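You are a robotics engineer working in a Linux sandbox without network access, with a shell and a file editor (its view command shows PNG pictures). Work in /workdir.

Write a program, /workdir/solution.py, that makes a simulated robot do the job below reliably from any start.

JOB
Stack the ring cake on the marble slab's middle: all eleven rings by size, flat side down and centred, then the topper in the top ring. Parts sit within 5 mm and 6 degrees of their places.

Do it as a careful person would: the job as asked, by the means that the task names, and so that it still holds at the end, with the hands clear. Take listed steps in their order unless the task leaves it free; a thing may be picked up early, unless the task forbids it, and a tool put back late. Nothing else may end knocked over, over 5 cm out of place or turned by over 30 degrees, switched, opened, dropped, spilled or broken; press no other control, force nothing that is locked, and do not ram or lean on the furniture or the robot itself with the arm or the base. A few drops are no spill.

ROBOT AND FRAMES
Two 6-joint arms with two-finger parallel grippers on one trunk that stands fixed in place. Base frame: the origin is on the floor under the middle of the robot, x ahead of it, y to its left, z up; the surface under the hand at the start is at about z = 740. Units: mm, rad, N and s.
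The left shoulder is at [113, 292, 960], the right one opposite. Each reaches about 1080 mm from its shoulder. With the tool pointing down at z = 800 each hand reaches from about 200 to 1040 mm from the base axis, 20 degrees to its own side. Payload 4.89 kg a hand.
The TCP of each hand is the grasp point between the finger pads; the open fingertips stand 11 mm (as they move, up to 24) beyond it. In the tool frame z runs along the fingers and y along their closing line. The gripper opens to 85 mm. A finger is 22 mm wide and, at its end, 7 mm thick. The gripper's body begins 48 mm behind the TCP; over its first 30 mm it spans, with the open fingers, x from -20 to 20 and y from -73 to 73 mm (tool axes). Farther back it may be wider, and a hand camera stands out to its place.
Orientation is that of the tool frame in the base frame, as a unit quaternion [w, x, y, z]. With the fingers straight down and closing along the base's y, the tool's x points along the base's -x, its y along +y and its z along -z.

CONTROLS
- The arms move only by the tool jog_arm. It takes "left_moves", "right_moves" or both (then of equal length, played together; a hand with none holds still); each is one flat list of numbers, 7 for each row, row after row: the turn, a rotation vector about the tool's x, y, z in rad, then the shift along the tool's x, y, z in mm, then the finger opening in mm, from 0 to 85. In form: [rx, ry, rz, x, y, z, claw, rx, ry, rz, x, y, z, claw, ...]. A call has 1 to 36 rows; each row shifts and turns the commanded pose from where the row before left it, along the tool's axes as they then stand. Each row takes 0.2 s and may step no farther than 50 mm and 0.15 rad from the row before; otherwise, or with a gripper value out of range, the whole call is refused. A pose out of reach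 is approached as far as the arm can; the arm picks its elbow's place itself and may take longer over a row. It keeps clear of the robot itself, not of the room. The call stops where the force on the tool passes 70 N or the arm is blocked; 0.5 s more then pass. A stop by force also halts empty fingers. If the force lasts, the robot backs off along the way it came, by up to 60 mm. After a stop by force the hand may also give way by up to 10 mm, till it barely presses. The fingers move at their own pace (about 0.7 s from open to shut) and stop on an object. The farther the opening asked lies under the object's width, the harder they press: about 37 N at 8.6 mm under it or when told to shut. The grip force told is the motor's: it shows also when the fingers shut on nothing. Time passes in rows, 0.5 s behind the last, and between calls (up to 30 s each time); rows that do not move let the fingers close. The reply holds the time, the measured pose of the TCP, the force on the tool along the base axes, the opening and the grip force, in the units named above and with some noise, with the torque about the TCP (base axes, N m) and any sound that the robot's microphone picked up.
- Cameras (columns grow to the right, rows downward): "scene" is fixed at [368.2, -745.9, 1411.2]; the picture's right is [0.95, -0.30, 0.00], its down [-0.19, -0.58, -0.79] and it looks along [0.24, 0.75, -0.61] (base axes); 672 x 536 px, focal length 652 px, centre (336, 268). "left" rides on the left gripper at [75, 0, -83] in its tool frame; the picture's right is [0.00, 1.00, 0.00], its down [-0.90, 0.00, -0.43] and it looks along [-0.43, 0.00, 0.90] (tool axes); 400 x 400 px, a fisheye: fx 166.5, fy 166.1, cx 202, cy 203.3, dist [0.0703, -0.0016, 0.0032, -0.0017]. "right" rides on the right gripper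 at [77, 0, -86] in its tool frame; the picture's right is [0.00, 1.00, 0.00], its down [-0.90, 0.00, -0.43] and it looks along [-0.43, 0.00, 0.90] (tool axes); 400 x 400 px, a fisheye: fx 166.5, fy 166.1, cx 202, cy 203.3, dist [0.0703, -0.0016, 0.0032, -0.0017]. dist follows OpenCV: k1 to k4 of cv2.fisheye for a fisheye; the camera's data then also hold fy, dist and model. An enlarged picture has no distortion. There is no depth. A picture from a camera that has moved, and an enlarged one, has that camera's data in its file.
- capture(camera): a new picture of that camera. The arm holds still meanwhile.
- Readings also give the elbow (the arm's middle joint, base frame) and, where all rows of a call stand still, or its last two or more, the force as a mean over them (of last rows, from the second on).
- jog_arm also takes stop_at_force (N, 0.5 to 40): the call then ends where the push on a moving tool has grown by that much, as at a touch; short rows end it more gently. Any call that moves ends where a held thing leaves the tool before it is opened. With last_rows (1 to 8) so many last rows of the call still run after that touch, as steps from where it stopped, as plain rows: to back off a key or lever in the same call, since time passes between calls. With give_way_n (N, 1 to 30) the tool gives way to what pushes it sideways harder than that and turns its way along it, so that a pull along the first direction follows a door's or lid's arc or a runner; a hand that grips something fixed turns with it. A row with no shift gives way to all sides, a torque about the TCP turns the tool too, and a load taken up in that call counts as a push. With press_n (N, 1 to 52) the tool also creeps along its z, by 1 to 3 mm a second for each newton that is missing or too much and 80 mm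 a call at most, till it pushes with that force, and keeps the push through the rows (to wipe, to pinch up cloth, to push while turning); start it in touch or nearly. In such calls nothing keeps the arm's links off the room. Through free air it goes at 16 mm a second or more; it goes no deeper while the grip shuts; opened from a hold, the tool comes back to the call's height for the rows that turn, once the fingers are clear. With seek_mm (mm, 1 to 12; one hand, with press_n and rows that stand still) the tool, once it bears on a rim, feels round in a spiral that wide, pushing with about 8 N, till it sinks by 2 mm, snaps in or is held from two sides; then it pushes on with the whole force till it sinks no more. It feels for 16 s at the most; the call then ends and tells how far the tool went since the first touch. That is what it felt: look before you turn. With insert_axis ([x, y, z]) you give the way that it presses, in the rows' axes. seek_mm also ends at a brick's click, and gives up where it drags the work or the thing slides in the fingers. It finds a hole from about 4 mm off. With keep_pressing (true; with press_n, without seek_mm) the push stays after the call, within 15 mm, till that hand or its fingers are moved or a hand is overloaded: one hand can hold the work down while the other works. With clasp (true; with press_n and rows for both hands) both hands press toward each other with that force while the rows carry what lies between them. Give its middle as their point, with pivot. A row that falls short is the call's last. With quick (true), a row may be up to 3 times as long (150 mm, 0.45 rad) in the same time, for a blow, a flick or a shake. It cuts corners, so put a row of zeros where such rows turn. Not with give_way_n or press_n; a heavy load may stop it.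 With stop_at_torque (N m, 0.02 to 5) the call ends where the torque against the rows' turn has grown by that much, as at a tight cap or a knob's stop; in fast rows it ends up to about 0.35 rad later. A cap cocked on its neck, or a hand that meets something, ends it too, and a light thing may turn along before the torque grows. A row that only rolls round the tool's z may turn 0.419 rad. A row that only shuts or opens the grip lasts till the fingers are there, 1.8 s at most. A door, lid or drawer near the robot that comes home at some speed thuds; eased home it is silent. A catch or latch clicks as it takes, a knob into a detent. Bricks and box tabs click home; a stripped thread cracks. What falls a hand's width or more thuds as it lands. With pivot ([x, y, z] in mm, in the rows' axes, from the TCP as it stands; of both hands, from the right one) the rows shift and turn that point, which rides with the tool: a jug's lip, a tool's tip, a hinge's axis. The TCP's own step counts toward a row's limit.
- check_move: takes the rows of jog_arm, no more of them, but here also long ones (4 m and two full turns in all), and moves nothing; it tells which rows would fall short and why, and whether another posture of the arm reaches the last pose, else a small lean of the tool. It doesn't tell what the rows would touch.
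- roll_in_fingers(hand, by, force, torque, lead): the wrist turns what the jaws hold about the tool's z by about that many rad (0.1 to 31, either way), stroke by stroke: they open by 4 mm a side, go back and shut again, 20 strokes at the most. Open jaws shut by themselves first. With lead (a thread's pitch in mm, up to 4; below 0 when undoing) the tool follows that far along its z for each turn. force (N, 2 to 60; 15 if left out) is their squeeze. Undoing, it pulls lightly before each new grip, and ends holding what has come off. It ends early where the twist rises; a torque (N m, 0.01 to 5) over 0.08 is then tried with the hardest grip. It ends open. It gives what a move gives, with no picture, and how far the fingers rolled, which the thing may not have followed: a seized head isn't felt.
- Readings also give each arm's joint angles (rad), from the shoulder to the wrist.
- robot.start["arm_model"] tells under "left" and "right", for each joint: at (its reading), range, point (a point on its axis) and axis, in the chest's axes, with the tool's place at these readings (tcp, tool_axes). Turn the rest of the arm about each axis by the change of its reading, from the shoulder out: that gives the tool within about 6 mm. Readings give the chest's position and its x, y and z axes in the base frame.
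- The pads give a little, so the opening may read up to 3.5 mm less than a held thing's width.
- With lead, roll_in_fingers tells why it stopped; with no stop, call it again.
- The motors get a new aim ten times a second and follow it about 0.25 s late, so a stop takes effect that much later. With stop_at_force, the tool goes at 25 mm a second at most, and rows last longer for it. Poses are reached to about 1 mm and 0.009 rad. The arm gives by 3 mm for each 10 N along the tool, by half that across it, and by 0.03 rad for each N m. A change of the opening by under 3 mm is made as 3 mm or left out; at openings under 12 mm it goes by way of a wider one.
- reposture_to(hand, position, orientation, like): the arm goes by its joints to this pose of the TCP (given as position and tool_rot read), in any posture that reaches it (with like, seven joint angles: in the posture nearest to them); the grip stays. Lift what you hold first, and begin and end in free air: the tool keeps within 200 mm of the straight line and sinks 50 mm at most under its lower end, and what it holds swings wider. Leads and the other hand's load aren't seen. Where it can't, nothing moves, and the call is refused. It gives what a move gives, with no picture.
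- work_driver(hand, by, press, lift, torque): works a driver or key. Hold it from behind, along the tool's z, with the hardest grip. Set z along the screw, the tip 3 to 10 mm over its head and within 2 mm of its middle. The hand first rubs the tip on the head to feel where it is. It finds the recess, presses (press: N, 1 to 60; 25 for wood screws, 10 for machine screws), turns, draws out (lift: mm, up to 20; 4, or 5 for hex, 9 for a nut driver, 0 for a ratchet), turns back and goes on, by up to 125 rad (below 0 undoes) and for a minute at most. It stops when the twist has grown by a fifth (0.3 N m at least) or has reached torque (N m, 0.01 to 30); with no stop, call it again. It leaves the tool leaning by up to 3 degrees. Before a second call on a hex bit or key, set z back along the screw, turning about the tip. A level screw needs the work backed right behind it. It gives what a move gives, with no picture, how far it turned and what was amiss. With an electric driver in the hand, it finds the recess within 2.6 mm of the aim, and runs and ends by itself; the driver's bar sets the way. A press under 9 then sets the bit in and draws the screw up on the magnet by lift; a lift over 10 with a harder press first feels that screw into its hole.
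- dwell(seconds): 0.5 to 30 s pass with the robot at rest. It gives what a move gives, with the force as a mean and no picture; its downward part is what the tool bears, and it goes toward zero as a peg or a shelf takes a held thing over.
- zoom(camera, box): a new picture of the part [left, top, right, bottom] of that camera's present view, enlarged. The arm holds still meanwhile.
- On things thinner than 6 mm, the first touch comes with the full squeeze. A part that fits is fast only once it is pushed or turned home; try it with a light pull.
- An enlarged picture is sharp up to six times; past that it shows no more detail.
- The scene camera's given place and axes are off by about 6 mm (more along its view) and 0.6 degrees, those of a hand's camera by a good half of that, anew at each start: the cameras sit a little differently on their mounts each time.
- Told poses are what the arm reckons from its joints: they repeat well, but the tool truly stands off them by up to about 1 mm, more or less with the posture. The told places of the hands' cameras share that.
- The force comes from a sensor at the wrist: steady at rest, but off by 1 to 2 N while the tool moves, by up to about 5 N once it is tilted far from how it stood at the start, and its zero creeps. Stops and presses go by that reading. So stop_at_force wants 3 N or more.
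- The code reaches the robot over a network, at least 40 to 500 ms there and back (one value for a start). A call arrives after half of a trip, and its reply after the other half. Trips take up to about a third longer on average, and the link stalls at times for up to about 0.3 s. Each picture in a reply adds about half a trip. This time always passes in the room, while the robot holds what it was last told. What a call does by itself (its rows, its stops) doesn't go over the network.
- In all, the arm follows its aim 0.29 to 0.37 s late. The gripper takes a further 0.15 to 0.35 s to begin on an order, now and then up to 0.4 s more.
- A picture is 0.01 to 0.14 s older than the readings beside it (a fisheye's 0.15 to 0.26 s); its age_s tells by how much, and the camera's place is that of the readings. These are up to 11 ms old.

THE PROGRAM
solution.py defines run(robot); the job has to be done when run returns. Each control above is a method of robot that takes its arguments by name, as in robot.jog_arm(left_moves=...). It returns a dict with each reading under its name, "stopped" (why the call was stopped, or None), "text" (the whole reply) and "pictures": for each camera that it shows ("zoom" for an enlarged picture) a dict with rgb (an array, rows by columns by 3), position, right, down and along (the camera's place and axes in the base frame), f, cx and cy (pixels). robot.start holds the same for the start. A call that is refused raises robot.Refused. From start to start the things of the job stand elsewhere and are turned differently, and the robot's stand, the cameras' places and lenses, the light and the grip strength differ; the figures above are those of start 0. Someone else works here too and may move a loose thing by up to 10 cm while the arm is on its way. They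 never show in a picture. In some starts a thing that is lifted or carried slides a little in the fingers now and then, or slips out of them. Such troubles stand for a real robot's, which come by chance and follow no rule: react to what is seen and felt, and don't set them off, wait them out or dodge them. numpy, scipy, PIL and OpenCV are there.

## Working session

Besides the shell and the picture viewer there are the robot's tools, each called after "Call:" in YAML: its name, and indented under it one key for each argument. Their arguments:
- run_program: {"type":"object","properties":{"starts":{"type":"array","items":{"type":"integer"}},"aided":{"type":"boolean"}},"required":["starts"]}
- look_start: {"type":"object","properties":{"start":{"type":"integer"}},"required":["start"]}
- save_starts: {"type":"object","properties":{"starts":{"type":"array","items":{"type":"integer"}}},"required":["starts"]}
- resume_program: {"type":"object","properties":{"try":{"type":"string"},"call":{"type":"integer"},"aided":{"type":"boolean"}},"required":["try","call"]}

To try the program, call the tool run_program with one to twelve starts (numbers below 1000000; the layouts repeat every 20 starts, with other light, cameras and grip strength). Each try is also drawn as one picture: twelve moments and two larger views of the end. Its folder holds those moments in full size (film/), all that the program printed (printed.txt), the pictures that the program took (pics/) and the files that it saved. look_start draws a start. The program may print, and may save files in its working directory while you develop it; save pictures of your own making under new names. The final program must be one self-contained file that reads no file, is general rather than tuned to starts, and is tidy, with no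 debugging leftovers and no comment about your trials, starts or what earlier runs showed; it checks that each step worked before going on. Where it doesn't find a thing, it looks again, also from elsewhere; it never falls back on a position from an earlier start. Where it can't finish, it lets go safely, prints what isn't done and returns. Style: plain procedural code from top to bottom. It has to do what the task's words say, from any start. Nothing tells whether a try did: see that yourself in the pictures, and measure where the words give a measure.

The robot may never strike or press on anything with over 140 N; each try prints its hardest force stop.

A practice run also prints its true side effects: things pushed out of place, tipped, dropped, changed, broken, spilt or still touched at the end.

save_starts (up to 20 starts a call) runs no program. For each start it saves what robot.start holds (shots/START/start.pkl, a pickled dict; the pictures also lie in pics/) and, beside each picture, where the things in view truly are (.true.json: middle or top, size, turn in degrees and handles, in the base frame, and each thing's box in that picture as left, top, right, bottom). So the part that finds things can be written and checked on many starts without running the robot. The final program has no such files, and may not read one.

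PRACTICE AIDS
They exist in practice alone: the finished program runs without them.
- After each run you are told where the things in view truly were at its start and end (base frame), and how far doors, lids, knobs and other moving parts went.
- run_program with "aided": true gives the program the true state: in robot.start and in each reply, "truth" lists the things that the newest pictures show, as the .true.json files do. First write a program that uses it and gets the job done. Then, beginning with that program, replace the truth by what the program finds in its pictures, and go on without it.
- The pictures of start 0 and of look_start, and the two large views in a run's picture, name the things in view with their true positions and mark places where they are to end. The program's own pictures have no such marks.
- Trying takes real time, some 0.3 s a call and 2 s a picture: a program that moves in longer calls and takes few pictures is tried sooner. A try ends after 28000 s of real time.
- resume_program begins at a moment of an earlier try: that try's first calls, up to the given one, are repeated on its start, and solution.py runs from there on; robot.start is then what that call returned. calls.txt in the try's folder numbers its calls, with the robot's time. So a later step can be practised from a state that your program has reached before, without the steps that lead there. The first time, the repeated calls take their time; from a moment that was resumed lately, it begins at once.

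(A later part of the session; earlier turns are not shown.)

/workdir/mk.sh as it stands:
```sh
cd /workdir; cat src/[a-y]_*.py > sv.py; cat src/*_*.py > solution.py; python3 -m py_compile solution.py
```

Call:
run_program:
  starts: [111,113,114,124,103]
  aided: true

```text
start 111: the program ran to its end; ended at 296 s after 178 calls; force stops 0; side effects: cake ring1 broken; picture: runs/081_start111/film.png
truly, at the start (base frame, mm): marble cake slab middle [607.0, -71.0, 749.0], turned -176.0 degrees; cake ring middle [796.0, 275.0, 752.0], turned 90.0 degrees; cake ring middle [797.0, -414.0, 752.0], turned 131.0 degrees; cake ring middle [672.0, 145.0, 752.0], turned 170.0 degrees; cake ring middle [665.0, -276.0, 752.0], turned -149.0 degrees; cake ring middle [811.0, -264.0, 752.0], turned -109.0 degrees; cake ring middle [820.0, 125.0, 752.0], turned -70.0 degrees; cake ring middle [663.0, -450.0, 752.0], turned -29.0 degrees; cake ring middle [650.0, 305.0, 752.0], turned 10.0 degrees; cake ring middle [796.0, 275.0, 752.0], turned 50.0 degrees; cake ring middle [797.0, -414.0, 752.0], turned 91.0 degrees; cake ring middle [672.0, 145.0, 752.0], turned 130.0 degrees; chocolate topper middle [611.0, -367.0, 765.0], turned 91.0 degrees; grey baking sheet middle [738.0, 215.0, 744.0], turned -90.0 degrees; black baking sheet middle [736.0, -349.0, 744.0], turned -89.0 degrees
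truly, at the end (base frame, mm): marble cake slab middle [607.0, -71.0, 749.0], turned -176.0 degrees; cake ring middle [795.0, 275.0, 752.0], turned 90.0 degrees; cake ring middle [797.0, -415.0, 752.0], turned 130.0 degrees; cake ring middle [671.0, 145.0, 752.0], turned 170.0 degrees; cake ring middle [665.0, -276.0, 752.0], turned -149.0 degrees; cake ring middle [811.0, -264.0, 752.0], turned -109.0 degrees; cake ring middle [820.0, 125.0, 752.0], turned -70.0 degrees; cake ring middle [663.0, -450.0, 752.0], turned -29.0 degrees; cake ring middle [650.0, 305.0, 752.0], turned 10.0 degrees; cake ring middle [793.0, 276.0, 752.0], turned 49.0 degrees; cake ring middle [790.0, -415.0, 752.0], turned 90.0 degrees; cake ring middle [672.0, 145.0, 752.0], turned 130.0 degrees; chocolate topper middle [611.0, -367.0, 765.0], turned 91.0 degrees; black baking sheet middle [736.0, -349.0, 744.0], turned -89.0 degrees; grey baking sheet middle [738.0, 215.0, 744.0], turned -90.0 degrees
27.4 29.8 
 150: 13.7/6.4 13.7/5.9 13.7/6.5 13.7/6.5 13.7/6.2 held wider -1.3
 140: 13.7/4.6 13.7/4.4 13.3/6.0 16.2/3.8! NOT wider 3.1
 130: 13.7/6.5 14.0/4.6 13.7/6.4 13.7/6.4 13.7/5.6 held wider -0.9
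The cake is stacked.

start 113: the program ran to its end; ended at 303 s after 188 calls; force stops 0; side effects: none; picture: runs/081_start113/film.png
truly, at the start (base frame, mm): marble cake slab middle [606.0, -6.0, 749.0], turned -88.0 degrees; cake ring middle [695.0, 326.0, 752.0], turned 88.0 degrees; cake ring middle [698.0, -371.0, 752.0], turned 130.0 degrees; cake ring middle [567.0, 199.0, 752.0], turned 168.0 degrees; cake ring middle [568.0, -231.0, 752.0], turned -150.0 degrees; cake ring middle [714.0, -221.0, 752.0], turned -110.0 degrees; cake ring middle [715.0, 175.0, 752.0], turned -72.0 degrees; cake ring middle [563.0, -405.0, 752.0], turned -30.0 degrees; cake ring middle [550.0, 360.0, 752.0], turned 8.0 degrees; cake ring middle [695.0, 326.0, 752.0], turned 48.0 degrees; cake ring middle [698.0, -371.0, 752.0], turned 90.0 degrees; cake ring middle [567.0, 199.0, 752.0], turned 128.0 degrees; chocolate topper middle [513.0, -321.0, 765.0], turned 90.0 degrees; grey baking sheet middle [635.0, 267.0, 744.0], turned -92.0 degrees; black baking sheet middle [638.0, -305.0, 744.0], turned -90.0 degrees
truly, at the end (base frame, mm): marble cake slab middle [606.0, -6.0, 749.0], turned -88.0 degrees; cake ring middle [693.0, 326.0, 752.0], turned 88.0 degrees; cake ring middle [699.0, -372.0, 752.0], turned 129.0 degrees; cake ring middle [566.0, 200.0, 752.0], turned 169.0 degrees; cake ring middle [568.0, -231.0, 752.0], turned -150.0 degrees; cake ring middle [714.0, -221.0, 752.0], turned -110.0 degrees; cake ring middle [714.0, 175.0, 752.0], turned -72.0 degrees; cake ring middle [563.0, -405.0, 752.0], turned -30.0 degrees; cake ring middle [549.0, 360.0, 752.0], turned 8.0 degrees; cake ring middle [694.0, 326.0, 752.0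], turned 48.0 degrees; cake ring middle [698.0, -371.0, 752.0], turned 90.0 degrees; cake ring middle [566.0, 199.0, 752.0], turned 128.0 degrees; chocolate topper middle [513.0, -321.0, 765.0], turned 90.0 degrees; black baking sheet middle [638.0, -305.0, 744.0], turned -90.0 degrees; grey baking sheet middle [634.0, 268.0, 744.0], turned -92.0 degrees
32.8 31.8 
 150: 14.0/7.0 14.0/7.3 13.6/8.7 13.6/8.5 13.6/8.7 held wider -0.3
 140: 13.9/8.2 14.0/8.5 14.0/7.9 13.6/7.9 13.9/8.8 held wider -0.1
 130: 14.0/7.5 13.9/6.6 13.6/7.8 13.6/8.0 13.6/8.1 held wider -0.7
The cake is stacked.

start 114: the program ran to its end; ended at 303 s after 188 calls; force stops 0; side effects: none; picture: runs/081_start114/film.png
truly, at the start (base frame, mm): marble cake slab middle [575.0, -65.0, 749.0], turned -83.0 degrees; cake ring middle [698.0, 272.0, 752.0], turned 89.0 degrees; cake ring middle [698.0, -421.0, 752.0], turned 130.0 degrees; cake ring middle [572.0, 143.0, 752.0], turned 169.0 degrees; cake ring middle [568.0, -281.0, 752.0], turned -150.0 degrees; cake ring middle [714.0, -271.0, 752.0], turned -110.0 degrees; cake ring middle [740.0, 118.0, 752.0], turned 97.0 degrees; cake ring middle [563.0, -455.0, 752.0], turned -30.0 degrees; cake ring middle [528.0, 294.0, 752.0], turned -93.0 degrees; cake ring middle [698.0, 272.0, 752.0], turned 49.0 degrees; cake ring middle [698.0, -421.0, 752.0], turned 90.0 degrees; cake ring middle [572.0, 143.0, 752.0], turned 129.0 degrees; chocolate topper middle [513.0, -371.0, 765.0], turned 90.0 degrees; black baking sheet middle [638.0, -355.0, 744.0], turned -90.0 degrees; grey baking sheet middle [639.0, 212.0, 744.0], turned -91.0 degrees
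truly, at the end (base frame, mm): marble cake slab middle [575.0, -65.0, 749.0], turned -83.0 degrees; cake ring middle [697.0, 271.0, 752.0], turned 89.0 degrees; cake ring middle [698.0, -420.0, 752.0], turned 129.0 degrees; cake ring middle [571.0, 142.0, 752.0], turned 170.0 degrees; cake ring middle [568.0, -281.0, 752.0], turned -150.0 degrees; cake ring middle [714.0, -271.0, 752.0], turned -110.0 degrees; cake ring middle [740.0, 118.0, 752.0], turned 97.0 degrees; cake ring middle [563.0, -455.0, 752.0], turned -30.0 degrees; cake ring middle [528.0, 294.0, 752.0], turned -93.0 degrees; cake ring middle [698.0, 272.0, 752.0], turned 49.0 degrees; cake ring middle [698.0, -421.0, 752.0], turned 90.0 degrees; cake ring middle [572.0, 143.0, 752.0], turned 129.0 degrees; chocolate topper middle [513.0, -371.0, 765.0], turned 90.0 degrees; black baking sheet middle [638.0, -355.0, 744.0], turned -90.0 degrees; grey baking sheet middle [639.0, 212.0, 744.0], turned -91.0 degrees
25.6 27.8 
 150: 14.3/6.1 14.1/6.0 14.1/6.4 14.0/6.8 14.1/6.4 held wider -0.0
 140: 14.4/5.5 14.0/6.2 14.0/6.7 14.0/6.6 14.0/5.9 held wider -0.0
 130: 14.4/6.1 14.0/6.0 14.0/6.4 14.0/6.1 14.4/5.8 held wider -0.1
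The cake is stacked.

start 124: the program ran to its end; ended at 312 s after 188 calls; force stops 0; side effects: none; picture: runs/081_start124/film.png
truly, at the start (base frame, mm): marble cake slab middle [549.0, 81.0, 749.0], turned -100.0 degrees; cake ring middle [700.0, 439.0, 752.0], turned 90.0 degrees; cake ring middle [698.0, -271.0, 752.0], turned 130.0 degrees; cake ring middle [576.0, 309.0, 752.0], turned 170.0 degrees; cake ring middle [568.0, -131.0, 752.0], turned -150.0 degrees; cake ring middle [714.0, -121.0, 752.0], turned -110.0 degrees; cake ring middle [723.0, 289.0, 752.0], turned -70.0 degrees; cake ring middle [563.0, -305.0, 752.0], turned -30.0 degrees; cake ring middle [552.0, 495.0, 752.0], turned -11.0 degrees; cake ring middle [700.0, 439.0, 752.0], turned 50.0 degrees; cake ring middle [698.0, -271.0, 752.0], turned 90.0 degrees; cake ring middle [576.0, 309.0, 752.0], turned 130.0 degrees; chocolate topper middle [513.0, -221.0, 765.0], turned 90.0 degrees; grey baking sheet middle [642.0, 379.0, 744.0], turned -90.0 degrees; black baking sheet middle [638.0, -205.0, 744.0], turned -90.0 degrees
truly, at the end (base frame, mm): marble cake slab middle [549.0, 81.0, 749.0], turned -100.0 degrees; cake ring middle [699.0, 438.0, 752.0], turned 89.0 degrees; cake ring middle [699.0, -270.0, 752.0], turned 130.0 degrees; cake ring middle [574.0, 309.0, 752.0], turned 171.0 degrees; cake ring middle [568.0, -131.0, 752.0], turned -150.0 degrees; cake ring middle [714.0, -121.0, 752.0], turned -110.0 degrees; cake ring middle [723.0, 289.0, 752.0], turned -70.0 degrees; cake ring middle [563.0, -305.0, 752.0], turned -30.0 degrees; cake ring middle [552.0, 495.0, 752.0], turned -11.0 degrees; cake ring middle [697.0, 440.0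, 752.0], turned 49.0 degrees; cake ring middle [699.0, -270.0, 752.0], turned 90.0 degrees; cake ring middle [576.0, 309.0, 752.0], turned 130.0 degrees; chocolate topper middle [513.0, -221.0, 765.0], turned 90.0 degrees; grey baking sheet middle [642.0, 379.0, 744.0], turned -90.0 degrees; black baking sheet middle [638.0, -205.0, 744.0], turned -90.0 degrees; yellow prep bowl middle [546.0, -663.0, 764.0], turned 90.0 degrees
30.7 31.9 
 150: 13.5/7.5 13.5/5.4 14.0/5.4 13.5/6.3 13.4/8.1 held wider -1.5
 140: 14.0/5.5 13.5/6.6 13.5/7.6 13.5/7.1 13.5/5.6 held wider -1.2
 130: 13.5/6.5 13.5/7.1 13.5/5.3 13.5/7.4 13.5/5.5 held wider -1.1
The cake is stacked.

start 103: the program ran to its end; ended at 248 s after 157 calls; force stops 0; side effects: cake ring0 broken; cake ring2 broken; cake ring1 broken; picture: runs/081_start103/film.png
truly, at the start (base frame, mm): marble cake slab middle [622.0, 24.0, 749.0], turned -86.0 degrees; cake ring middle [736.0, 392.0, 752.0], turned 93.0 degrees; cake ring middle [750.0, -330.0, 752.0], turned 129.0 degrees; cake ring middle [619.0, 255.0, 752.0], turned 173.0 degrees; cake ring middle [624.0, -187.0, 752.0], turned -151.0 degrees; cake ring middle [770.0, -181.0, 752.0], turned -111.0 degrees; cake ring middle [768.0, 243.0, 752.0], turned -67.0 degrees; cake ring middle [614.0, -361.0, 752.0], turned -31.0 degrees; cake ring middle [588.0, 414.0, 752.0], turned 13.0 degrees; cake ring middle [736.0, 392.0, 752.0], turned 53.0 degrees; cake ring middle [750.0, -330.0, 752.0], turned 89.0 degrees; cake ring middle [619.0, 255.0, 752.0], turned 133.0 degrees; chocolate topper middle [566.0, -275.0, 765.0], turned 89.0 degrees; black baking sheet middle [692.0, -263.0, 744.0], turned -91.0 degrees; grey baking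 sheet middle [681.0, 329.0, 744.0], turned -87.0 degrees; ring cake leaflet middle [967.0, -6.0, 873.0], turned -89.0 degrees
truly, at the end (base frame, mm): marble cake slab middle [622.0, 24.0, 749.0], turned -86.0 degrees; cake ring middle [733.0, 389.0, 752.0], turned 93.0 degrees; cake ring middle [750.0, -330.0, 752.0], turned 129.0 degrees; cake ring middle [617.0, 254.0, 752.0], turned 174.0 degrees; cake ring middle [624.0, -187.0, 752.0], turned -151.0 degrees; cake ring middle [770.0, -181.0, 752.0], turned -111.0 degrees; cake ring middle [768.0, 243.0, 752.0], turned -67.0 degrees; cake ring middle [614.0, -361.0, 752.0], turned -31.0 degrees; cake ring middle [588.0, 414.0, 752.0], turned 13.0 degrees; cake ring middle [727.0, 381.0, 752.0], turned 51.0 degrees; cake ring middle [745.0, -335.0, 752.0], turned 88.0 degrees; cake ring middle [615.0, 252.0, 752.0], turned 132.0 degrees; chocolate topper middle [566.0, -275.0, 765.0], turned 89.0 degrees; grey baking sheet middle [681.0, 329.0, 744.0], turned -87.0 degrees; black baking sheet middle [692.0, -263.0, 744.0], turned -91.0 degrees; yellow prep bowl middle [596.0, -713.0, 764.0], turned 90.0 degrees
30.3 32.0 
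 150: 13.6/6.9 13.6/7.4 13.7/5.1 13.6/6.8 13.7/5.3! NOT wider 4.5
 140: 13.7/1.8! NOT wider 4.6
 130: 13.6/5.6 13.6/4.7 13.6/4.7 13.6/4.8 13.2/5.2! held wider -7.0
The cake is stacked.
```

```bash
cd /workdir && grep -h cycle runs/081_start103/log.txt runs/081_start111/log.txt | cut -c1-120 | grep -vE "\[13.. 13.. 13.. 13.. 13.. 13.. 13..\]" | head -20; sed -i 's/^LEVEL_FOR = .*/LEVEL_FOR = {150: 11.4, 140: 11.6, 130: 11.8}/; s/^CYCLES = .*/CYCLES = 2/' exp_lv.py; sh mk.sh && cat exp_lv.py >> solution.py
```

```text
  cycle 150 12.40 [15.2 13.6 13.6 13.6 13.6 13.6 13.6] [18.2  8.5  8.   6.8  6.7  6.7  7.2]
  cycle 150 12.40 [14.8 13.6 13.6 13.6 13.6 13.6 13.6] [15.   9.   6.9  7.2  7.7  7.6  6.8]
  cycle 150 12.40 [13.6 13.6 13.6 13.6 13.6 13.6 14. ] [8.8 8.1 5.3 4.8 5.3 4.9 5.2]
  cycle 150 12.40 [14.4 13.6 13.6 13.6 13.6 13.6 13.6] [14.5  7.2  7.   6.6  6.6  6.8  7. ]
  cycle 150 12.40 [14.8 13.6 13.2 12.  14.4 13.6 13.2] [13.4  9.5  2.9 39.6  7.3  4.9  3.6]
  cycle 140 12.40 [13.6 13.2 13.2 13.2 14.8 13.2 13.2] [6.9 6.5 6.5 5.4 1.4 2.1 1.8]
  cycle 130 12.40 [15.2 14.  13.6 13.6 13.6 13.6 13.6] [18.5  6.4  6.1  5.8  6.   5.   5.9]
  cycle 130 12.40 [14.4 13.6 13.6 13.6 13.6 13.6 13.6] [11.7  8.5  3.8  5.1  4.7  4.8  4.6]
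  cycle 130 12.40 [14.  13.2 14.8 13.6 13.2 13.2 13.2] [10.4  2.4  7.3  7.5  5.7  5.4  4.6]
  cycle 150 12.40 [14.  13.7 13.7 13.7 13.7 13.7 13.7] [9.4 7.3 7.1 7.  6.4 6.3 6.6]
  cycle 150 12.40 [14.4 13.7 13.7 13.7 13.7 13.7 13.7] [13.5  6.   6.   6.2  6.1  5.8  5.7]
  cycle 150 12.40 [14.4 13.7 13.7 13.7 13.7 13.7 13.7] [13.   6.5  6.9  6.5  6.9  6.2  6.5]
  cycle 150 12.40 [14.8 13.7 13.7 13.7 13.7 13.7 13.7] [14.7  6.8  6.6  6.5  6.5  6.4  6.7]
  cycle 150 12.40 [14.8 13.7 13.7 13.7 13.7 13.7 13.7] [15.1  6.6  6.3  6.1  6.4  5.9  6.4]
  cycle 140 12.40 [14.  13.7 13.7 13.7 13.7 13.7 13.7] [8.8 7.4 6.8 4.1 4.6 4.5 4.7]
  cycle 140 12.40 [14.4 13.7 13.7 13.7 13.7 13.7 13.7] [11.5  8.3  3.2  3.9  4.   4.4  4.8]
  cycle 140 12.40 [14.4 13.7 13.7 13.3 13.3 13.3 13.3] [13.2  6.8  6.5  5.6  5.9  6.   6.1]
  cycle 140 12.40 [13.7 13.3 13.3 13.3 13.3 13.3 22. ] [7.7 7.1 6.4 6.1 5.8 5.7 0. ]
  cycle 130 12.40 [14.  13.7 13.7 13.7 13.7 13.7 13.7] [7.6 7.6 7.2 6.7 6.3 6.8 6.5]
  cycle 130 12.40 [14.4 13.7 14.  14.  14.  14.  14. ] [14.3  3.5  4.9  4.9  4.7  4.6  4.5]
```

Call:
run_program:
  starts: [111,103,124]
  aided: true

```text
start 111: the program ran to its end; ended at 218 s after 118 calls; force stops 0; side effects: cake ring0 broken; cake ring1 broken; picture: runs/082_start111/film.png
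truly, at the start (base frame, mm): marble cake slab middle [607.0, -71.0, 749.0], turned -176.0 degrees; cake ring middle [796.0, 275.0, 752.0], turned 90.0 degrees; cake ring middle [797.0, -414.0, 752.0], turned 131.0 degrees; cake ring middle [672.0, 145.0, 752.0], turned 170.0 degrees; cake ring middle [665.0, -276.0, 752.0], turned -149.0 degrees; cake ring middle [811.0, -264.0, 752.0], turned -109.0 degrees; cake ring middle [820.0, 125.0, 752.0], turned -70.0 degrees; cake ring middle [663.0, -450.0, 752.0], turned -29.0 degrees; cake ring middle [650.0, 305.0, 752.0], turned 10.0 degrees; cake ring middle [796.0, 275.0, 752.0], turned 50.0 degrees; cake ring middle [797.0, -414.0, 752.0], turned 91.0 degrees; cake ring middle [672.0, 145.0, 752.0], turned 130.0 degrees; chocolate topper middle [611.0, -367.0, 765.0], turned 91.0 degrees; grey baking sheet middle [738.0, 215.0, 744.0], turned -90.0 degrees; black baking sheet middle [736.0, -349.0, 744.0], turned -89.0 degrees
truly, at the end (base frame, mm): marble cake slab middle [607.0, -71.0, 749.0], turned -176.0 degrees; cake ring middle [794.0, 275.0, 752.0], turned 90.0 degrees; cake ring middle [797.0, -415.0, 752.0], turned 130.0 degrees; cake ring middle [671.0, 145.0, 752.0], turned 170.0 degrees; cake ring middle [665.0, -276.0, 752.0], turned -149.0 degrees; cake ring middle [811.0, -264.0, 752.0], turned -109.0 degrees; cake ring middle [820.0, 125.0, 752.0], turned -70.0 degrees; cake ring middle [663.0, -450.0, 752.0], turned -29.0 degrees; cake ring middle [650.0, 305.0, 752.0], turned 10.0 degrees; cake ring middle [788.0, 277.0, 752.0], turned 49.0 degrees; cake ring middle [792.0, -415.0, 752.0], turned 90.0 degrees; cake ring middle [672.0, 145.0, 752.0], turned 130.0 degrees; chocolate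 topper middle [611.0, -367.0, 765.0], turned 91.0 degrees; black baking sheet middle [736.0, -349.0, 744.0], turned -89.0 degrees; grey baking sheet middle [738.0, 215.0, 744.0], turned -90.0 degrees
27.4 18.9 
 150: 13.0/7.2! held wider -3.5
 140: 12.5/7.0 13.0/4.9 held wider -5.8
 130: 13.3/6.7 13.3/7.2 held wider -3.2
The cake is stacked.

start 103: the program ran to its end; ended at 215 s after 125 calls; force stops 0; side effects: cake ring2 broken; cake ring1 broken; picture: runs/082_start103/film.png
truly, at the start (base frame, mm): marble cake slab middle [622.0, 24.0, 749.0], turned -86.0 degrees; cake ring middle [736.0, 392.0, 752.0], turned 93.0 degrees; cake ring middle [750.0, -330.0, 752.0], turned 129.0 degrees; cake ring middle [619.0, 255.0, 752.0], turned 173.0 degrees; cake ring middle [624.0, -187.0, 752.0], turned -151.0 degrees; cake ring middle [770.0, -181.0, 752.0], turned -111.0 degrees; cake ring middle [768.0, 243.0, 752.0], turned -67.0 degrees; cake ring middle [614.0, -361.0, 752.0], turned -31.0 degrees; cake ring middle [588.0, 414.0, 752.0], turned 13.0 degrees; cake ring middle [736.0, 392.0, 752.0], turned 53.0 degrees; cake ring middle [750.0, -330.0, 752.0], turned 89.0 degrees; cake ring middle [619.0, 255.0, 752.0], turned 133.0 degrees; chocolate topper middle [566.0, -275.0, 765.0], turned 89.0 degrees; black baking sheet middle [692.0, -263.0, 744.0], turned -91.0 degrees; grey baking sheet middle [681.0, 329.0, 744.0], turned -87.0 degrees; ring cake leaflet middle [967.0, -6.0, 873.0], turned -89.0 degrees
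truly, at the end (base frame, mm): marble cake slab middle [622.0, 24.0, 749.0], turned -86.0 degrees; cake ring middle [734.0, 391.0, 752.0], turned 94.0 degrees; cake ring middle [750.0, -329.0, 752.0], turned 129.0 degrees; cake ring middle [618.0, 254.0, 752.0], turned 173.0 degrees; cake ring middle [624.0, -187.0, 752.0], turned -151.0 degrees; cake ring middle [770.0, -181.0, 752.0], turned -111.0 degrees; cake ring middle [768.0, 243.0, 752.0], turned -67.0 degrees; cake ring middle [614.0, -361.0, 752.0], turned -31.0 degrees; cake ring middle [588.0, 414.0, 752.0], turned 13.0 degrees; cake ring middle [731.0, 385.0, 752.0], turned 52.0 degrees; cake ring middle [748.0, -332.0, 752.0], turned 88.0 degrees; cake ring middle [617.0, 254.0, 752.0], turned 132.0 degrees; chocolate topper middle [566.0, -275.0, 765.0], turned 89.0 degrees; grey baking sheet middle [681.0, 329.0, 744.0], turned -87.0 degrees; black baking sheet middle [692.0, -263.0, 744.0], turned -91.0 degrees; yellow prep bowl middle [596.0, -713.0, 764.0], turned 90.0 degrees
30.3 30.8 
 150: 12.8/7.7 12.8/7.0 held wider -4.7
 140: 12.8/6.2 12.8/6.7 held wider -3.4
 130: 13.2/6.2 13.2/4.9 held wider -5.6
The cake is stacked.

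start 124: the program ran to its end; ended at 227 s after 125 calls; force stops 0; side effects: none; picture: runs/082_start124/film.png
truly, at the start (base frame, mm): marble cake slab middle [549.0, 81.0, 749.0], turned -100.0 degrees; cake ring middle [700.0, 439.0, 752.0], turned 90.0 degrees; cake ring middle [698.0, -271.0, 752.0], turned 130.0 degrees; cake ring middle [576.0, 309.0, 752.0], turned 170.0 degrees; cake ring middle [568.0, -131.0, 752.0], turned -150.0 degrees; cake ring middle [714.0, -121.0, 752.0], turned -110.0 degrees; cake ring middle [723.0, 289.0, 752.0], turned -70.0 degrees; cake ring middle [563.0, -305.0, 752.0], turned -30.0 degrees; cake ring middle [552.0, 495.0, 752.0], turned -11.0 degrees; cake ring middle [700.0, 439.0, 752.0], turned 50.0 degrees; cake ring middle [698.0, -271.0, 752.0], turned 90.0 degrees; cake ring middle [576.0, 309.0, 752.0], turned 130.0 degrees; chocolate topper middle [513.0, -221.0, 765.0], turned 90.0 degrees; grey baking sheet middle [642.0, 379.0, 744.0], turned -90.0 degrees; black baking sheet middle [638.0, -205.0, 744.0], turned -90.0 degrees
truly, at the end (base frame, mm): marble cake slab middle [549.0, 81.0, 749.0], turned -100.0 degrees; cake ring middle [699.0, 438.0, 752.0], turned 91.0 degrees; cake ring middle [699.0, -270.0, 752.0], turned 130.0 degrees; cake ring middle [574.0, 308.0, 752.0], turned 171.0 degrees; cake ring middle [568.0, -131.0, 752.0], turned -150.0 degrees; cake ring middle [714.0, -121.0, 752.0], turned -110.0 degrees; cake ring middle [723.0, 289.0, 752.0], turned -70.0 degrees; cake ring middle [563.0, -305.0, 752.0], turned -30.0 degrees; cake ring middle [552.0, 495.0, 752.0], turned -11.0 degrees; cake ring middle [705.0, 435.0, 752.0], turned 48.0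 degrees; cake ring middle [701.0, -268.0, 752.0], turned 89.0 degrees; cake ring middle [574.0, 307.0, 752.0], turned 129.0 degrees; chocolate topper middle [513.0, -221.0, 765.0], turned 90.0 degrees; grey baking sheet middle [642.0, 379.0, 744.0], turned -90.0 degrees; black baking sheet middle [638.0, -205.0, 744.0], turned -90.0 degrees; yellow prep bowl middle [546.0, -663.0, 764.0], turned 90.0 degrees
30.7 32.4 
 150: 12.7/6.8 12.7/8.1 held wider -5.8
 140: 13.2/7.2 12.7/8.2 held wider -2.7
 130: 13.2/7.4 13.2/6.8 held wider -2.6
The cake is stacked.
```

```bash
cd /workdir && cat > exp_sq2.py <<'E'
import numpy as np
H='right'
def run(robot):
    def jog(rows):
        return robot.jog_arm(**{H+'_moves':[float(v) for row in rows for v in row]})
    def s(r): return '%.1f/%.1f%s'%(r[H+'_gripper_width'],r[H+'_finger_force'],'!' if r['stopped'] else '')
    for seq in ([16.2,15.8,15.4,15.0,14.6,14.2,13.8,13.4,13.0,12.6],[15.6,14.6,13.6,12.6],[12.6,12.2,11.8,11.2,12.0,13.0,14.0]):
        jog([[0]*6+[20.2]]); out=[]
        for c in seq:
            r=jog([[0,0,0,0,0,0.01,c]]*3); out.append('%.1f: %s %s'%(c,s(r),s(robot.dwell(seconds=1.0))))
        print(' | '.join(out))
E
cp exp_sq2.py solution.py
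```

```text
(no output)
```

Call:
resume_program:
  try: "068_start124"
  call: 61

```text
start 124: the program ran to its end; ended at 202 s after 45 calls; force stops 0; side effects: cake ring1 broken; picture: runs/083_start124/film.png
truly, at the start (base frame, mm): marble cake slab middle [549.0, 81.0, 749.0], turned -100.0 degrees; cake ring middle [700.0, 439.0, 752.0], turned 90.0 degrees; cake ring middle [698.0, -271.0, 752.0], turned 130.0 degrees; cake ring middle [576.0, 309.0, 752.0], turned 170.0 degrees; cake ring middle [568.0, -131.0, 752.0], turned -150.0 degrees; cake ring middle [714.0, -121.0, 752.0], turned -110.0 degrees; cake ring middle [723.0, 289.0, 752.0], turned -70.0 degrees; cake ring middle [563.0, -305.0, 752.0], turned -30.0 degrees; cake ring middle [552.0, 495.0, 752.0], turned -11.0 degrees; cake ring middle [700.0, 439.0, 752.0], turned 50.0 degrees; cake ring middle [698.0, -271.0, 752.0], turned 90.0 degrees; cake ring middle [576.0, 309.0, 752.0], turned 130.0 degrees; chocolate topper middle [513.0, -221.0, 765.0], turned 90.0 degrees; grey baking sheet middle [642.0, 379.0, 744.0], turned -90.0 degrees; black baking sheet middle [638.0, -205.0, 744.0], turned -90.0 degrees
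truly, at the end (base frame, mm): marble cake slab middle [549.0, 81.0, 749.0], turned -100.0 degrees; cake ring middle [548.0, 80.0, 766.0], turned 91.0 degrees; cake ring middle [698.0, -270.0, 752.0], turned 130.0 degrees; cake ring middle [576.0, 309.0, 752.0], turned 170.0 degrees; cake ring middle [568.0, -131.0, 752.0], turned -150.0 degrees; cake ring middle [714.0, -121.0, 752.0], turned -110.0 degrees; cake ring middle [723.0, 289.0, 752.0], turned -70.0 degrees; cake ring middle [563.0, -305.0, 752.0], turned -30.0 degrees; cake ring middle [552.0, 495.0, 752.0], turned -11.0 degrees; cake ring middle [700.0, 439.0, 752.0], turned 50.0 degrees; cake ring middle [705.0, -263.0, 752.0], turned 88.0 degrees; cake ring middle [576.0, 309.0, 752.0], turned 130.0 degrees; chocolate topper middle [513.0, -221.0, 765.0], turned 90.0 degrees; black baking sheet middle [638.0, -205.0, 744.0], turned -90.0 degrees; grey baking sheet middle [642.0, 379.0, 744.0], turned -90.0 degrees; ring cake leaflet middle [930.0, 80.0, 873.0], turned -89.0 degrees
16.2: 16.5/1.9 16.5/1.2 | 15.8: 16.5/0.6 15.9/0.9 | 15.4: 15.9/1.1 15.9/0.7 | 15.0: 24.8/0.1! 15.7/1.3 | 14.6: 15.1/1.2 15.1/1.6 | 14.2: 19.7/1.2! 14.3/1.9 | 13.8: 14.3/1.1 14.3/1.7 | 13.4: 14.3/1.8 14.3/1.4 | 13.0: 22.4/1.4! 13.5/2.2 | 12.6: 13.2/2.2 13.2/1.8
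15.6: 15.1/0.0 15.1/0.1 | 14.6: 15.1/0.0 15.1/0.0 | 13.6: 15.1/0.0 15.1/0.1 | 12.6: 13.5/4.5 13.2/2.2
12.6: 13.5/2.5! 13.5/1.2 | 12.2: 13.5/1.7 13.5/0.9 | 11.8: 13.5/7.5! 12.7/4.1 | 11.2: 13.5/7.9! 11.9/6.6 | 12.0: 11.9/5.6 11.9/5.3 | 13.0: 11.9/6.0 11.9/6.1 | 14.0: 14.9/0.0 14.9/0.0
```

```bash
cd /workdir && cat > exp_wedge.py <<'E'
import numpy as np
H='right'
def run(robot):
    def jog(rows,**k):
        return robot.jog_arm(**{H+'_moves':[float(v) for row in rows for v in row]},**k)
    def s(r): return 'z%.1f w%.1f/%.1f f%s%s'%(r[H+'_position'][2],r[H+'_gripper_width'],r[H+'_finger_force'],r[H+'_ft_force'],'!' if r['stopped'] else '')
    c=14.0
    r=jog([[0]*6+[c]]*3); print(s(r))
    for i in range(9):
        r=jog([[0,0,0,0,0,0.5,c]]*4); print(s(r))
        if r[H+'_position'][2]<768.9: break
    print(s(robot.dwell(seconds=1.5)))
    r=jog([[0,0,0,0,0,-4,c]]+[[0,0,0,0,0,-7.75,c]]*4+[[0]*6+[c]]*3); print('lift',s(r))
    for i in range(3):
        r=robot.dwell(seconds=4); p=robot.capture(camera=H)
        print(s(r),[(x['centre'],x['tilt']) for x in p['truth'] if x['name']=='cake ring' and 135<max(x['size'])<146])
E
cp exp_wedge.py solution.py
```

```text
(no output)
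```

Call:
resume_program:
  try: "068_start124"
  call: 59
  aided: true

```text
start 124: the program ran to its end; ended at 159 s after 18 calls; force stops 0; side effects: cake ring1 is still touched; picture: runs/084_start124/film.png
truly, at the start (base frame, mm): marble cake slab middle [549.0, 81.0, 749.0], turned -100.0 degrees; cake ring middle [700.0, 439.0, 752.0], turned 90.0 degrees; cake ring middle [698.0, -271.0, 752.0], turned 130.0 degrees; cake ring middle [576.0, 309.0, 752.0], turned 170.0 degrees; cake ring middle [568.0, -131.0, 752.0], turned -150.0 degrees; cake ring middle [714.0, -121.0, 752.0], turned -110.0 degrees; cake ring middle [723.0, 289.0, 752.0], turned -70.0 degrees; cake ring middle [563.0, -305.0, 752.0], turned -30.0 degrees; cake ring middle [552.0, 495.0, 752.0], turned -11.0 degrees; cake ring middle [700.0, 439.0, 752.0], turned 50.0 degrees; cake ring middle [698.0, -271.0, 752.0], turned 90.0 degrees; cake ring middle [576.0, 309.0, 752.0], turned 130.0 degrees; chocolate topper middle [513.0, -221.0, 765.0], turned 90.0 degrees; grey baking sheet middle [642.0, 379.0, 744.0], turned -90.0 degrees; black baking sheet middle [638.0, -205.0, 744.0], turned -90.0 degrees
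truly, at the end (base frame, mm): marble cake slab middle [549.0, 81.0, 749.0], turned -100.0 degrees; cake ring middle [548.0, 80.0, 766.0], turned 91.0 degrees; cake ring middle [698.0, -270.0, 768.0], turned 130.0 degrees; cake ring middle [576.0, 309.0, 752.0], turned 170.0 degrees; cake ring middle [568.0, -131.0, 752.0], turned -150.0 degrees; cake ring middle [714.0, -121.0, 752.0], turned -110.0 degrees; cake ring middle [723.0, 289.0, 752.0], turned -70.0 degrees; cake ring middle [563.0, -305.0, 752.0], turned -30.0 degrees; cake ring middle [552.0, 495.0, 752.0], turned -11.0 degrees; cake ring middle [700.0, 439.0, 752.0], turned 50.0 degrees; cake ring middle [698.0, -271.0, 752.0], turned 90.0 degrees; cake ring middle [576.0, 309.0, 752.0], turned 130.0 degrees; chocolate topper middle [513.0, -221.0, 765.0], turned 90.0 degrees; black baking sheet middle [638.0, -205.0, 744.0], turned -90.0 degrees; grey baking sheet middle [642.0, 379.0, 744.0], turned -90.0 degrees; ring cake leaflet middle [930.0, 80.0, 873.0], turned -89.0 degrees
z785.6 w14.0/0.1 f[-0.1, 0.0, 0.4]
z783.5 w14.0/0.1 f[-0.1, 0.2, 0.7]
z781.2 w14.0/0.1 f[0.0, 0.5, 0.4]
z779.6 w14.0/0.0 f[-0.1, 0.2, 0.2]
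z777.7 w14.0/0.2 f[0.1, 0.1, 0.5]
z776.6 w14.0/0.5 f[0.2, -0.1, 2.4]
z775.9 w14.3/1.6 f[-0.3, -0.1, 4.5]
z774.8 w14.9/2.0 f[-0.6, -0.1, 6.7]
z773.6 w14.9/3.1 f[-1.2, -0.5, 9.0]
z769.6 w15.1/4.0 f[-0.3, -0.1, 4.9]
z768.5 w14.9/3.0 f[-0.1, 0.0, 3.7]
lift z802.7 w14.9/3.6 f[0.0, 0.3, -0.9]
z802.7 w15.1/3.5 f[0.2, -0.1, -0.4] [([698.0, -270.0, 768.0], 15)]
z802.7 w15.1/3.7 f[0.1, -0.1, -0.5] [([699.0, -270.0, 768.0], 15)]
z802.7 w14.9/3.9 f[0.3, -0.2, -0.4] [([698.0, -270.0, 768.0], 15)]
```

```bash
cd /workdir && ls && wc -l src/* && cat src/a_head.py
```

```text
__pycache__
base.py
dev.py
dv.py
exp_free.py
exp_lv.py
exp_push.py
exp_sq.py
exp_sq2.py
exp_wedge.py
icing.pkl
lg.sh
lib.py
mk.sh
mkfinal.py
phase_data.pkl
pics
probe1.py
probe10.py
probe11.py
probe12.py
probe13.py
probe14.py
probe15.py
probe16.py
probe2.py
probe3.py
probe4.py
probe5.py
probe6.py
probe7.py
probe8.py
probe9.py
probe_common.py
rs.py
runs
sheet.py
shots
sm.sh
solution.py
src
src_old1
src_old2
src_old3
src_old4
src_old5
st.py
st9.py
start0
sv.py
t1.py
t10.py
t11.py
t12.py
t13.py
t14.py
t15.py
t16.py
t17.py
t18.py
t19.py
t2.py
t20.py
t21.py
t22.py
t23.py
t24.py
t25.py
t26.py
t27.py
t28.py
t29.py
t3.py
t30.py
t31.py
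t32.py
t33.py
t34.py
t4.py
t40.py
t41.py
t42.py
t43.py
t44.py
t45.py
t46.py
t47.py
t48.py
t49.py
t5.py
t50.py
t51.py
t52.py
t53.py
t54.py
t55.py
t56.py
t57.py
t6.py
t7.py
t8.py
t9.py
vis.py
   43 src/a_head.py
  102 src/b_move.py
  352 src/c_see.py
  520 src/d_job.py
  103 src/z_dev.py
 1120 total
"""Stack the ring cake on the middle of the marble slab, then set the topper in the top ring."""
import cv2
import numpy as np
from scipy.optimize import least_squares
from scipy.spatial.transform import Rotation

# Sizes and heights in mm. A ring is named by its outer diameter.
RINGS = (150, 140, 130, 120, 110, 100, 90, 80, 70, 60, 50)
TOPPER = 36
PARTS = (*RINGS, TOPPER)
WALL = 16.0
RING_HEIGHT = 16.0
TOPPER_HEIGHT = 43.0
PEG = 12.0
SHEET_FLOOR = 744.0
SLAB_TOP = 758.0
SLAB_RADIUS = 90.0

# An outline is (heights, radii, side): side is 1 for an outer face and -1 for a hole.
SLAB_OUTLINE = (np.array([-16.0, -1.0]), np.array([SLAB_RADIUS, SLAB_RADIUS]), 1)

SIDE = {"left": 1.0, "right": -1.0}
SHOULDER = (113.0, 292.0)
UP = np.array([0.0, 0.0, 1.0])
LEVEL = np.eye(3)
FINGER_HALF_WIDTH = 11.0
FINGER_THICKNESS = 7.0
CAMERA_IN_TOOL = np.array([76.0, 0.0, -85.0])
HAND_CORNERS = np.array([[102, 0, -80], [70, 0, -80], [-58, 0, -80], [0, 73, -48], [0, -73, -48],
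                         [0, 50, 11], [0, -50, 11], [0, 0, 24]])
PIXEL_BELOW_CAMERA = (202, 129)
LIFT = 35.0

random = np.random.default_rng(0)
readings = {}  # the newest value of each reading
aims = {}      # per hand: the commanded position, axes and opening
mounts = {}    # per hand: shift and turn of its camera against the told mount
slabs = {}     # per hand: the middle of the slab's top as that arm reckons it
surveys = {}   # per hand: its newest wide view of the table
stacked = {}   # per part on the stack, from the bottom up: how far it sits off its place
last_seen = {}  # per part: where its foot was seen last
attempts = {}  # per part: the places and directions in which it was gripped
loaded = {}    # per hand that carries a part: the grip, and its pose just after the lift
```

```bash
cd /workdir && cat src/b_move.py
```

```text
# ---------------------------------------------------------------- moving

def turn(vector):
    return Rotation.from_rotvec(vector).as_matrix()


def pointing_down(yaw=0.0):
    return turn(yaw * UP) @ np.diag([-1.0, 1.0, -1.0])


def measured_pose(hand):
    w, x, y, z = readings[hand + "_tool_rot"]
    position = np.array(readings[hand + "_position"], float)
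    return position, Rotation.from_quat([x, y, z, w]).as_matrix()


def tip_reach(opening):
    """How far the fingertips stand beyond the TCP at this opening."""
    return float(np.interp(opening, [0, 16, 30, 40, 50, 60, 70, 85],
                           [24.2, 24.1, 23.3, 22.2, 20.7, 18.6, 16.0, 10.6]))


def overreach(hand, position, axes):
    """About how far a pose lies beyond the arm's reach; below 0 where it is within."""
    wrist = position - 242 * axes[:, 2] - (60, SIDE[hand] * 420, 960)
    link = np.cross(axes[:, 2], np.cross(UP, wrist))
    return np.linalg.norm(wrist - 100 * link / np.linalg.norm(link)) - 825


def leg(position=None, axes=None, opening=None, step=40.0):
    """One straight piece of a move; what is left out stays as it is."""
    return position, axes, opening, step


def pause(rows):
    return [leg()] * rows


def move(robot, hand, legs, **options):
    """Run the legs in as few calls as possible. Returns why the arm stopped, or None."""
    position, axes, opening = aims[hand]
    rows = []
    for goal, goal_axes, goal_opening, step in legs:
        goal = position if goal is None else np.array(goal, float)
        goal_axes = axes if goal_axes is None else goal_axes
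        opening = opening if goal_opening is None else goal_opening
        spin = Rotation.from_matrix(axes.T @ goal_axes).as_rotvec()
        count = int(np.ceil(max(1, np.linalg.norm(goal - position) / step - 1e-6,
                                np.linalg.norm(spin) / 0.14)))
        for _ in range(count):
            shift = axes.T @ (goal - position) / count
            rows.append([float(v) for v in (*(spin / count), *shift, opening)])
            axes = axes @ turn(spin / count)
        position, axes = goal, goal_axes
    for first in range(0, len(rows), 36):
        batch = rows[first:first + 36]
        readings.update(robot.jog_arm(**{hand + "_moves": sum(batch, [])}, **options))
        if readings["stopped"]:
            aims[hand] = (*measured_pose(hand), batch[-1][6])
            return readings["stopped"]
    aims[hand] = (position, axes, opening)
    if np.linalg.norm(measured_pose(hand)[0] - position) > 5:
        aims[hand] = (*measured_pose(hand), opening)
        return "the pose was not reached"
    return None


def stack_top():
    return SLAB_TOP + RING_HEIGHT * len(stacked) + (15 if TOPPER in stacked else 0)


def way_to(hand, goal, axes, opening=None):
    """Legs that take a hand to the goal over the top of the stack."""
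    start = aims[hand][0]
    height = max(stack_top() + 70, min(start[2], goal[2]))
    return [leg([*start[:2], max(start[2], height)]),
            leg([*goal[:2], max(goal[2], height)], axes, opening),
            leg(goal)]


def park(robot, hand):
    goal = np.array([450, SIDE[hand] * 380, max(1000, stack_top() + 70)])
    if np.linalg.norm(aims[hand][0] - goal) > 50:
        move(robot, hand, way_to(hand, goal, pointing_down()))


def make_room(robot, hand):
    park(robot, "left" if hand == "right" else "right")


def off_stack(hand, points):
    """About how far points lie outside the stack."""
    radius = 80 - np.maximum(points[..., 2] - SLAB_TOP, 0) * 5 / 16
    sideways = np.linalg.norm(points[..., :2] - slabs[hand][:2], axis=-1) - radius
    return np.maximum(sideways, points[..., 2] - stack_top())


def stack_clearance(hand, position, axes):
    """How far the fingers, the knuckles and the camera of a hand stay from the stack."""
    return off_stack(hand, position + HAND_CORNERS @ axes.T).min()
```

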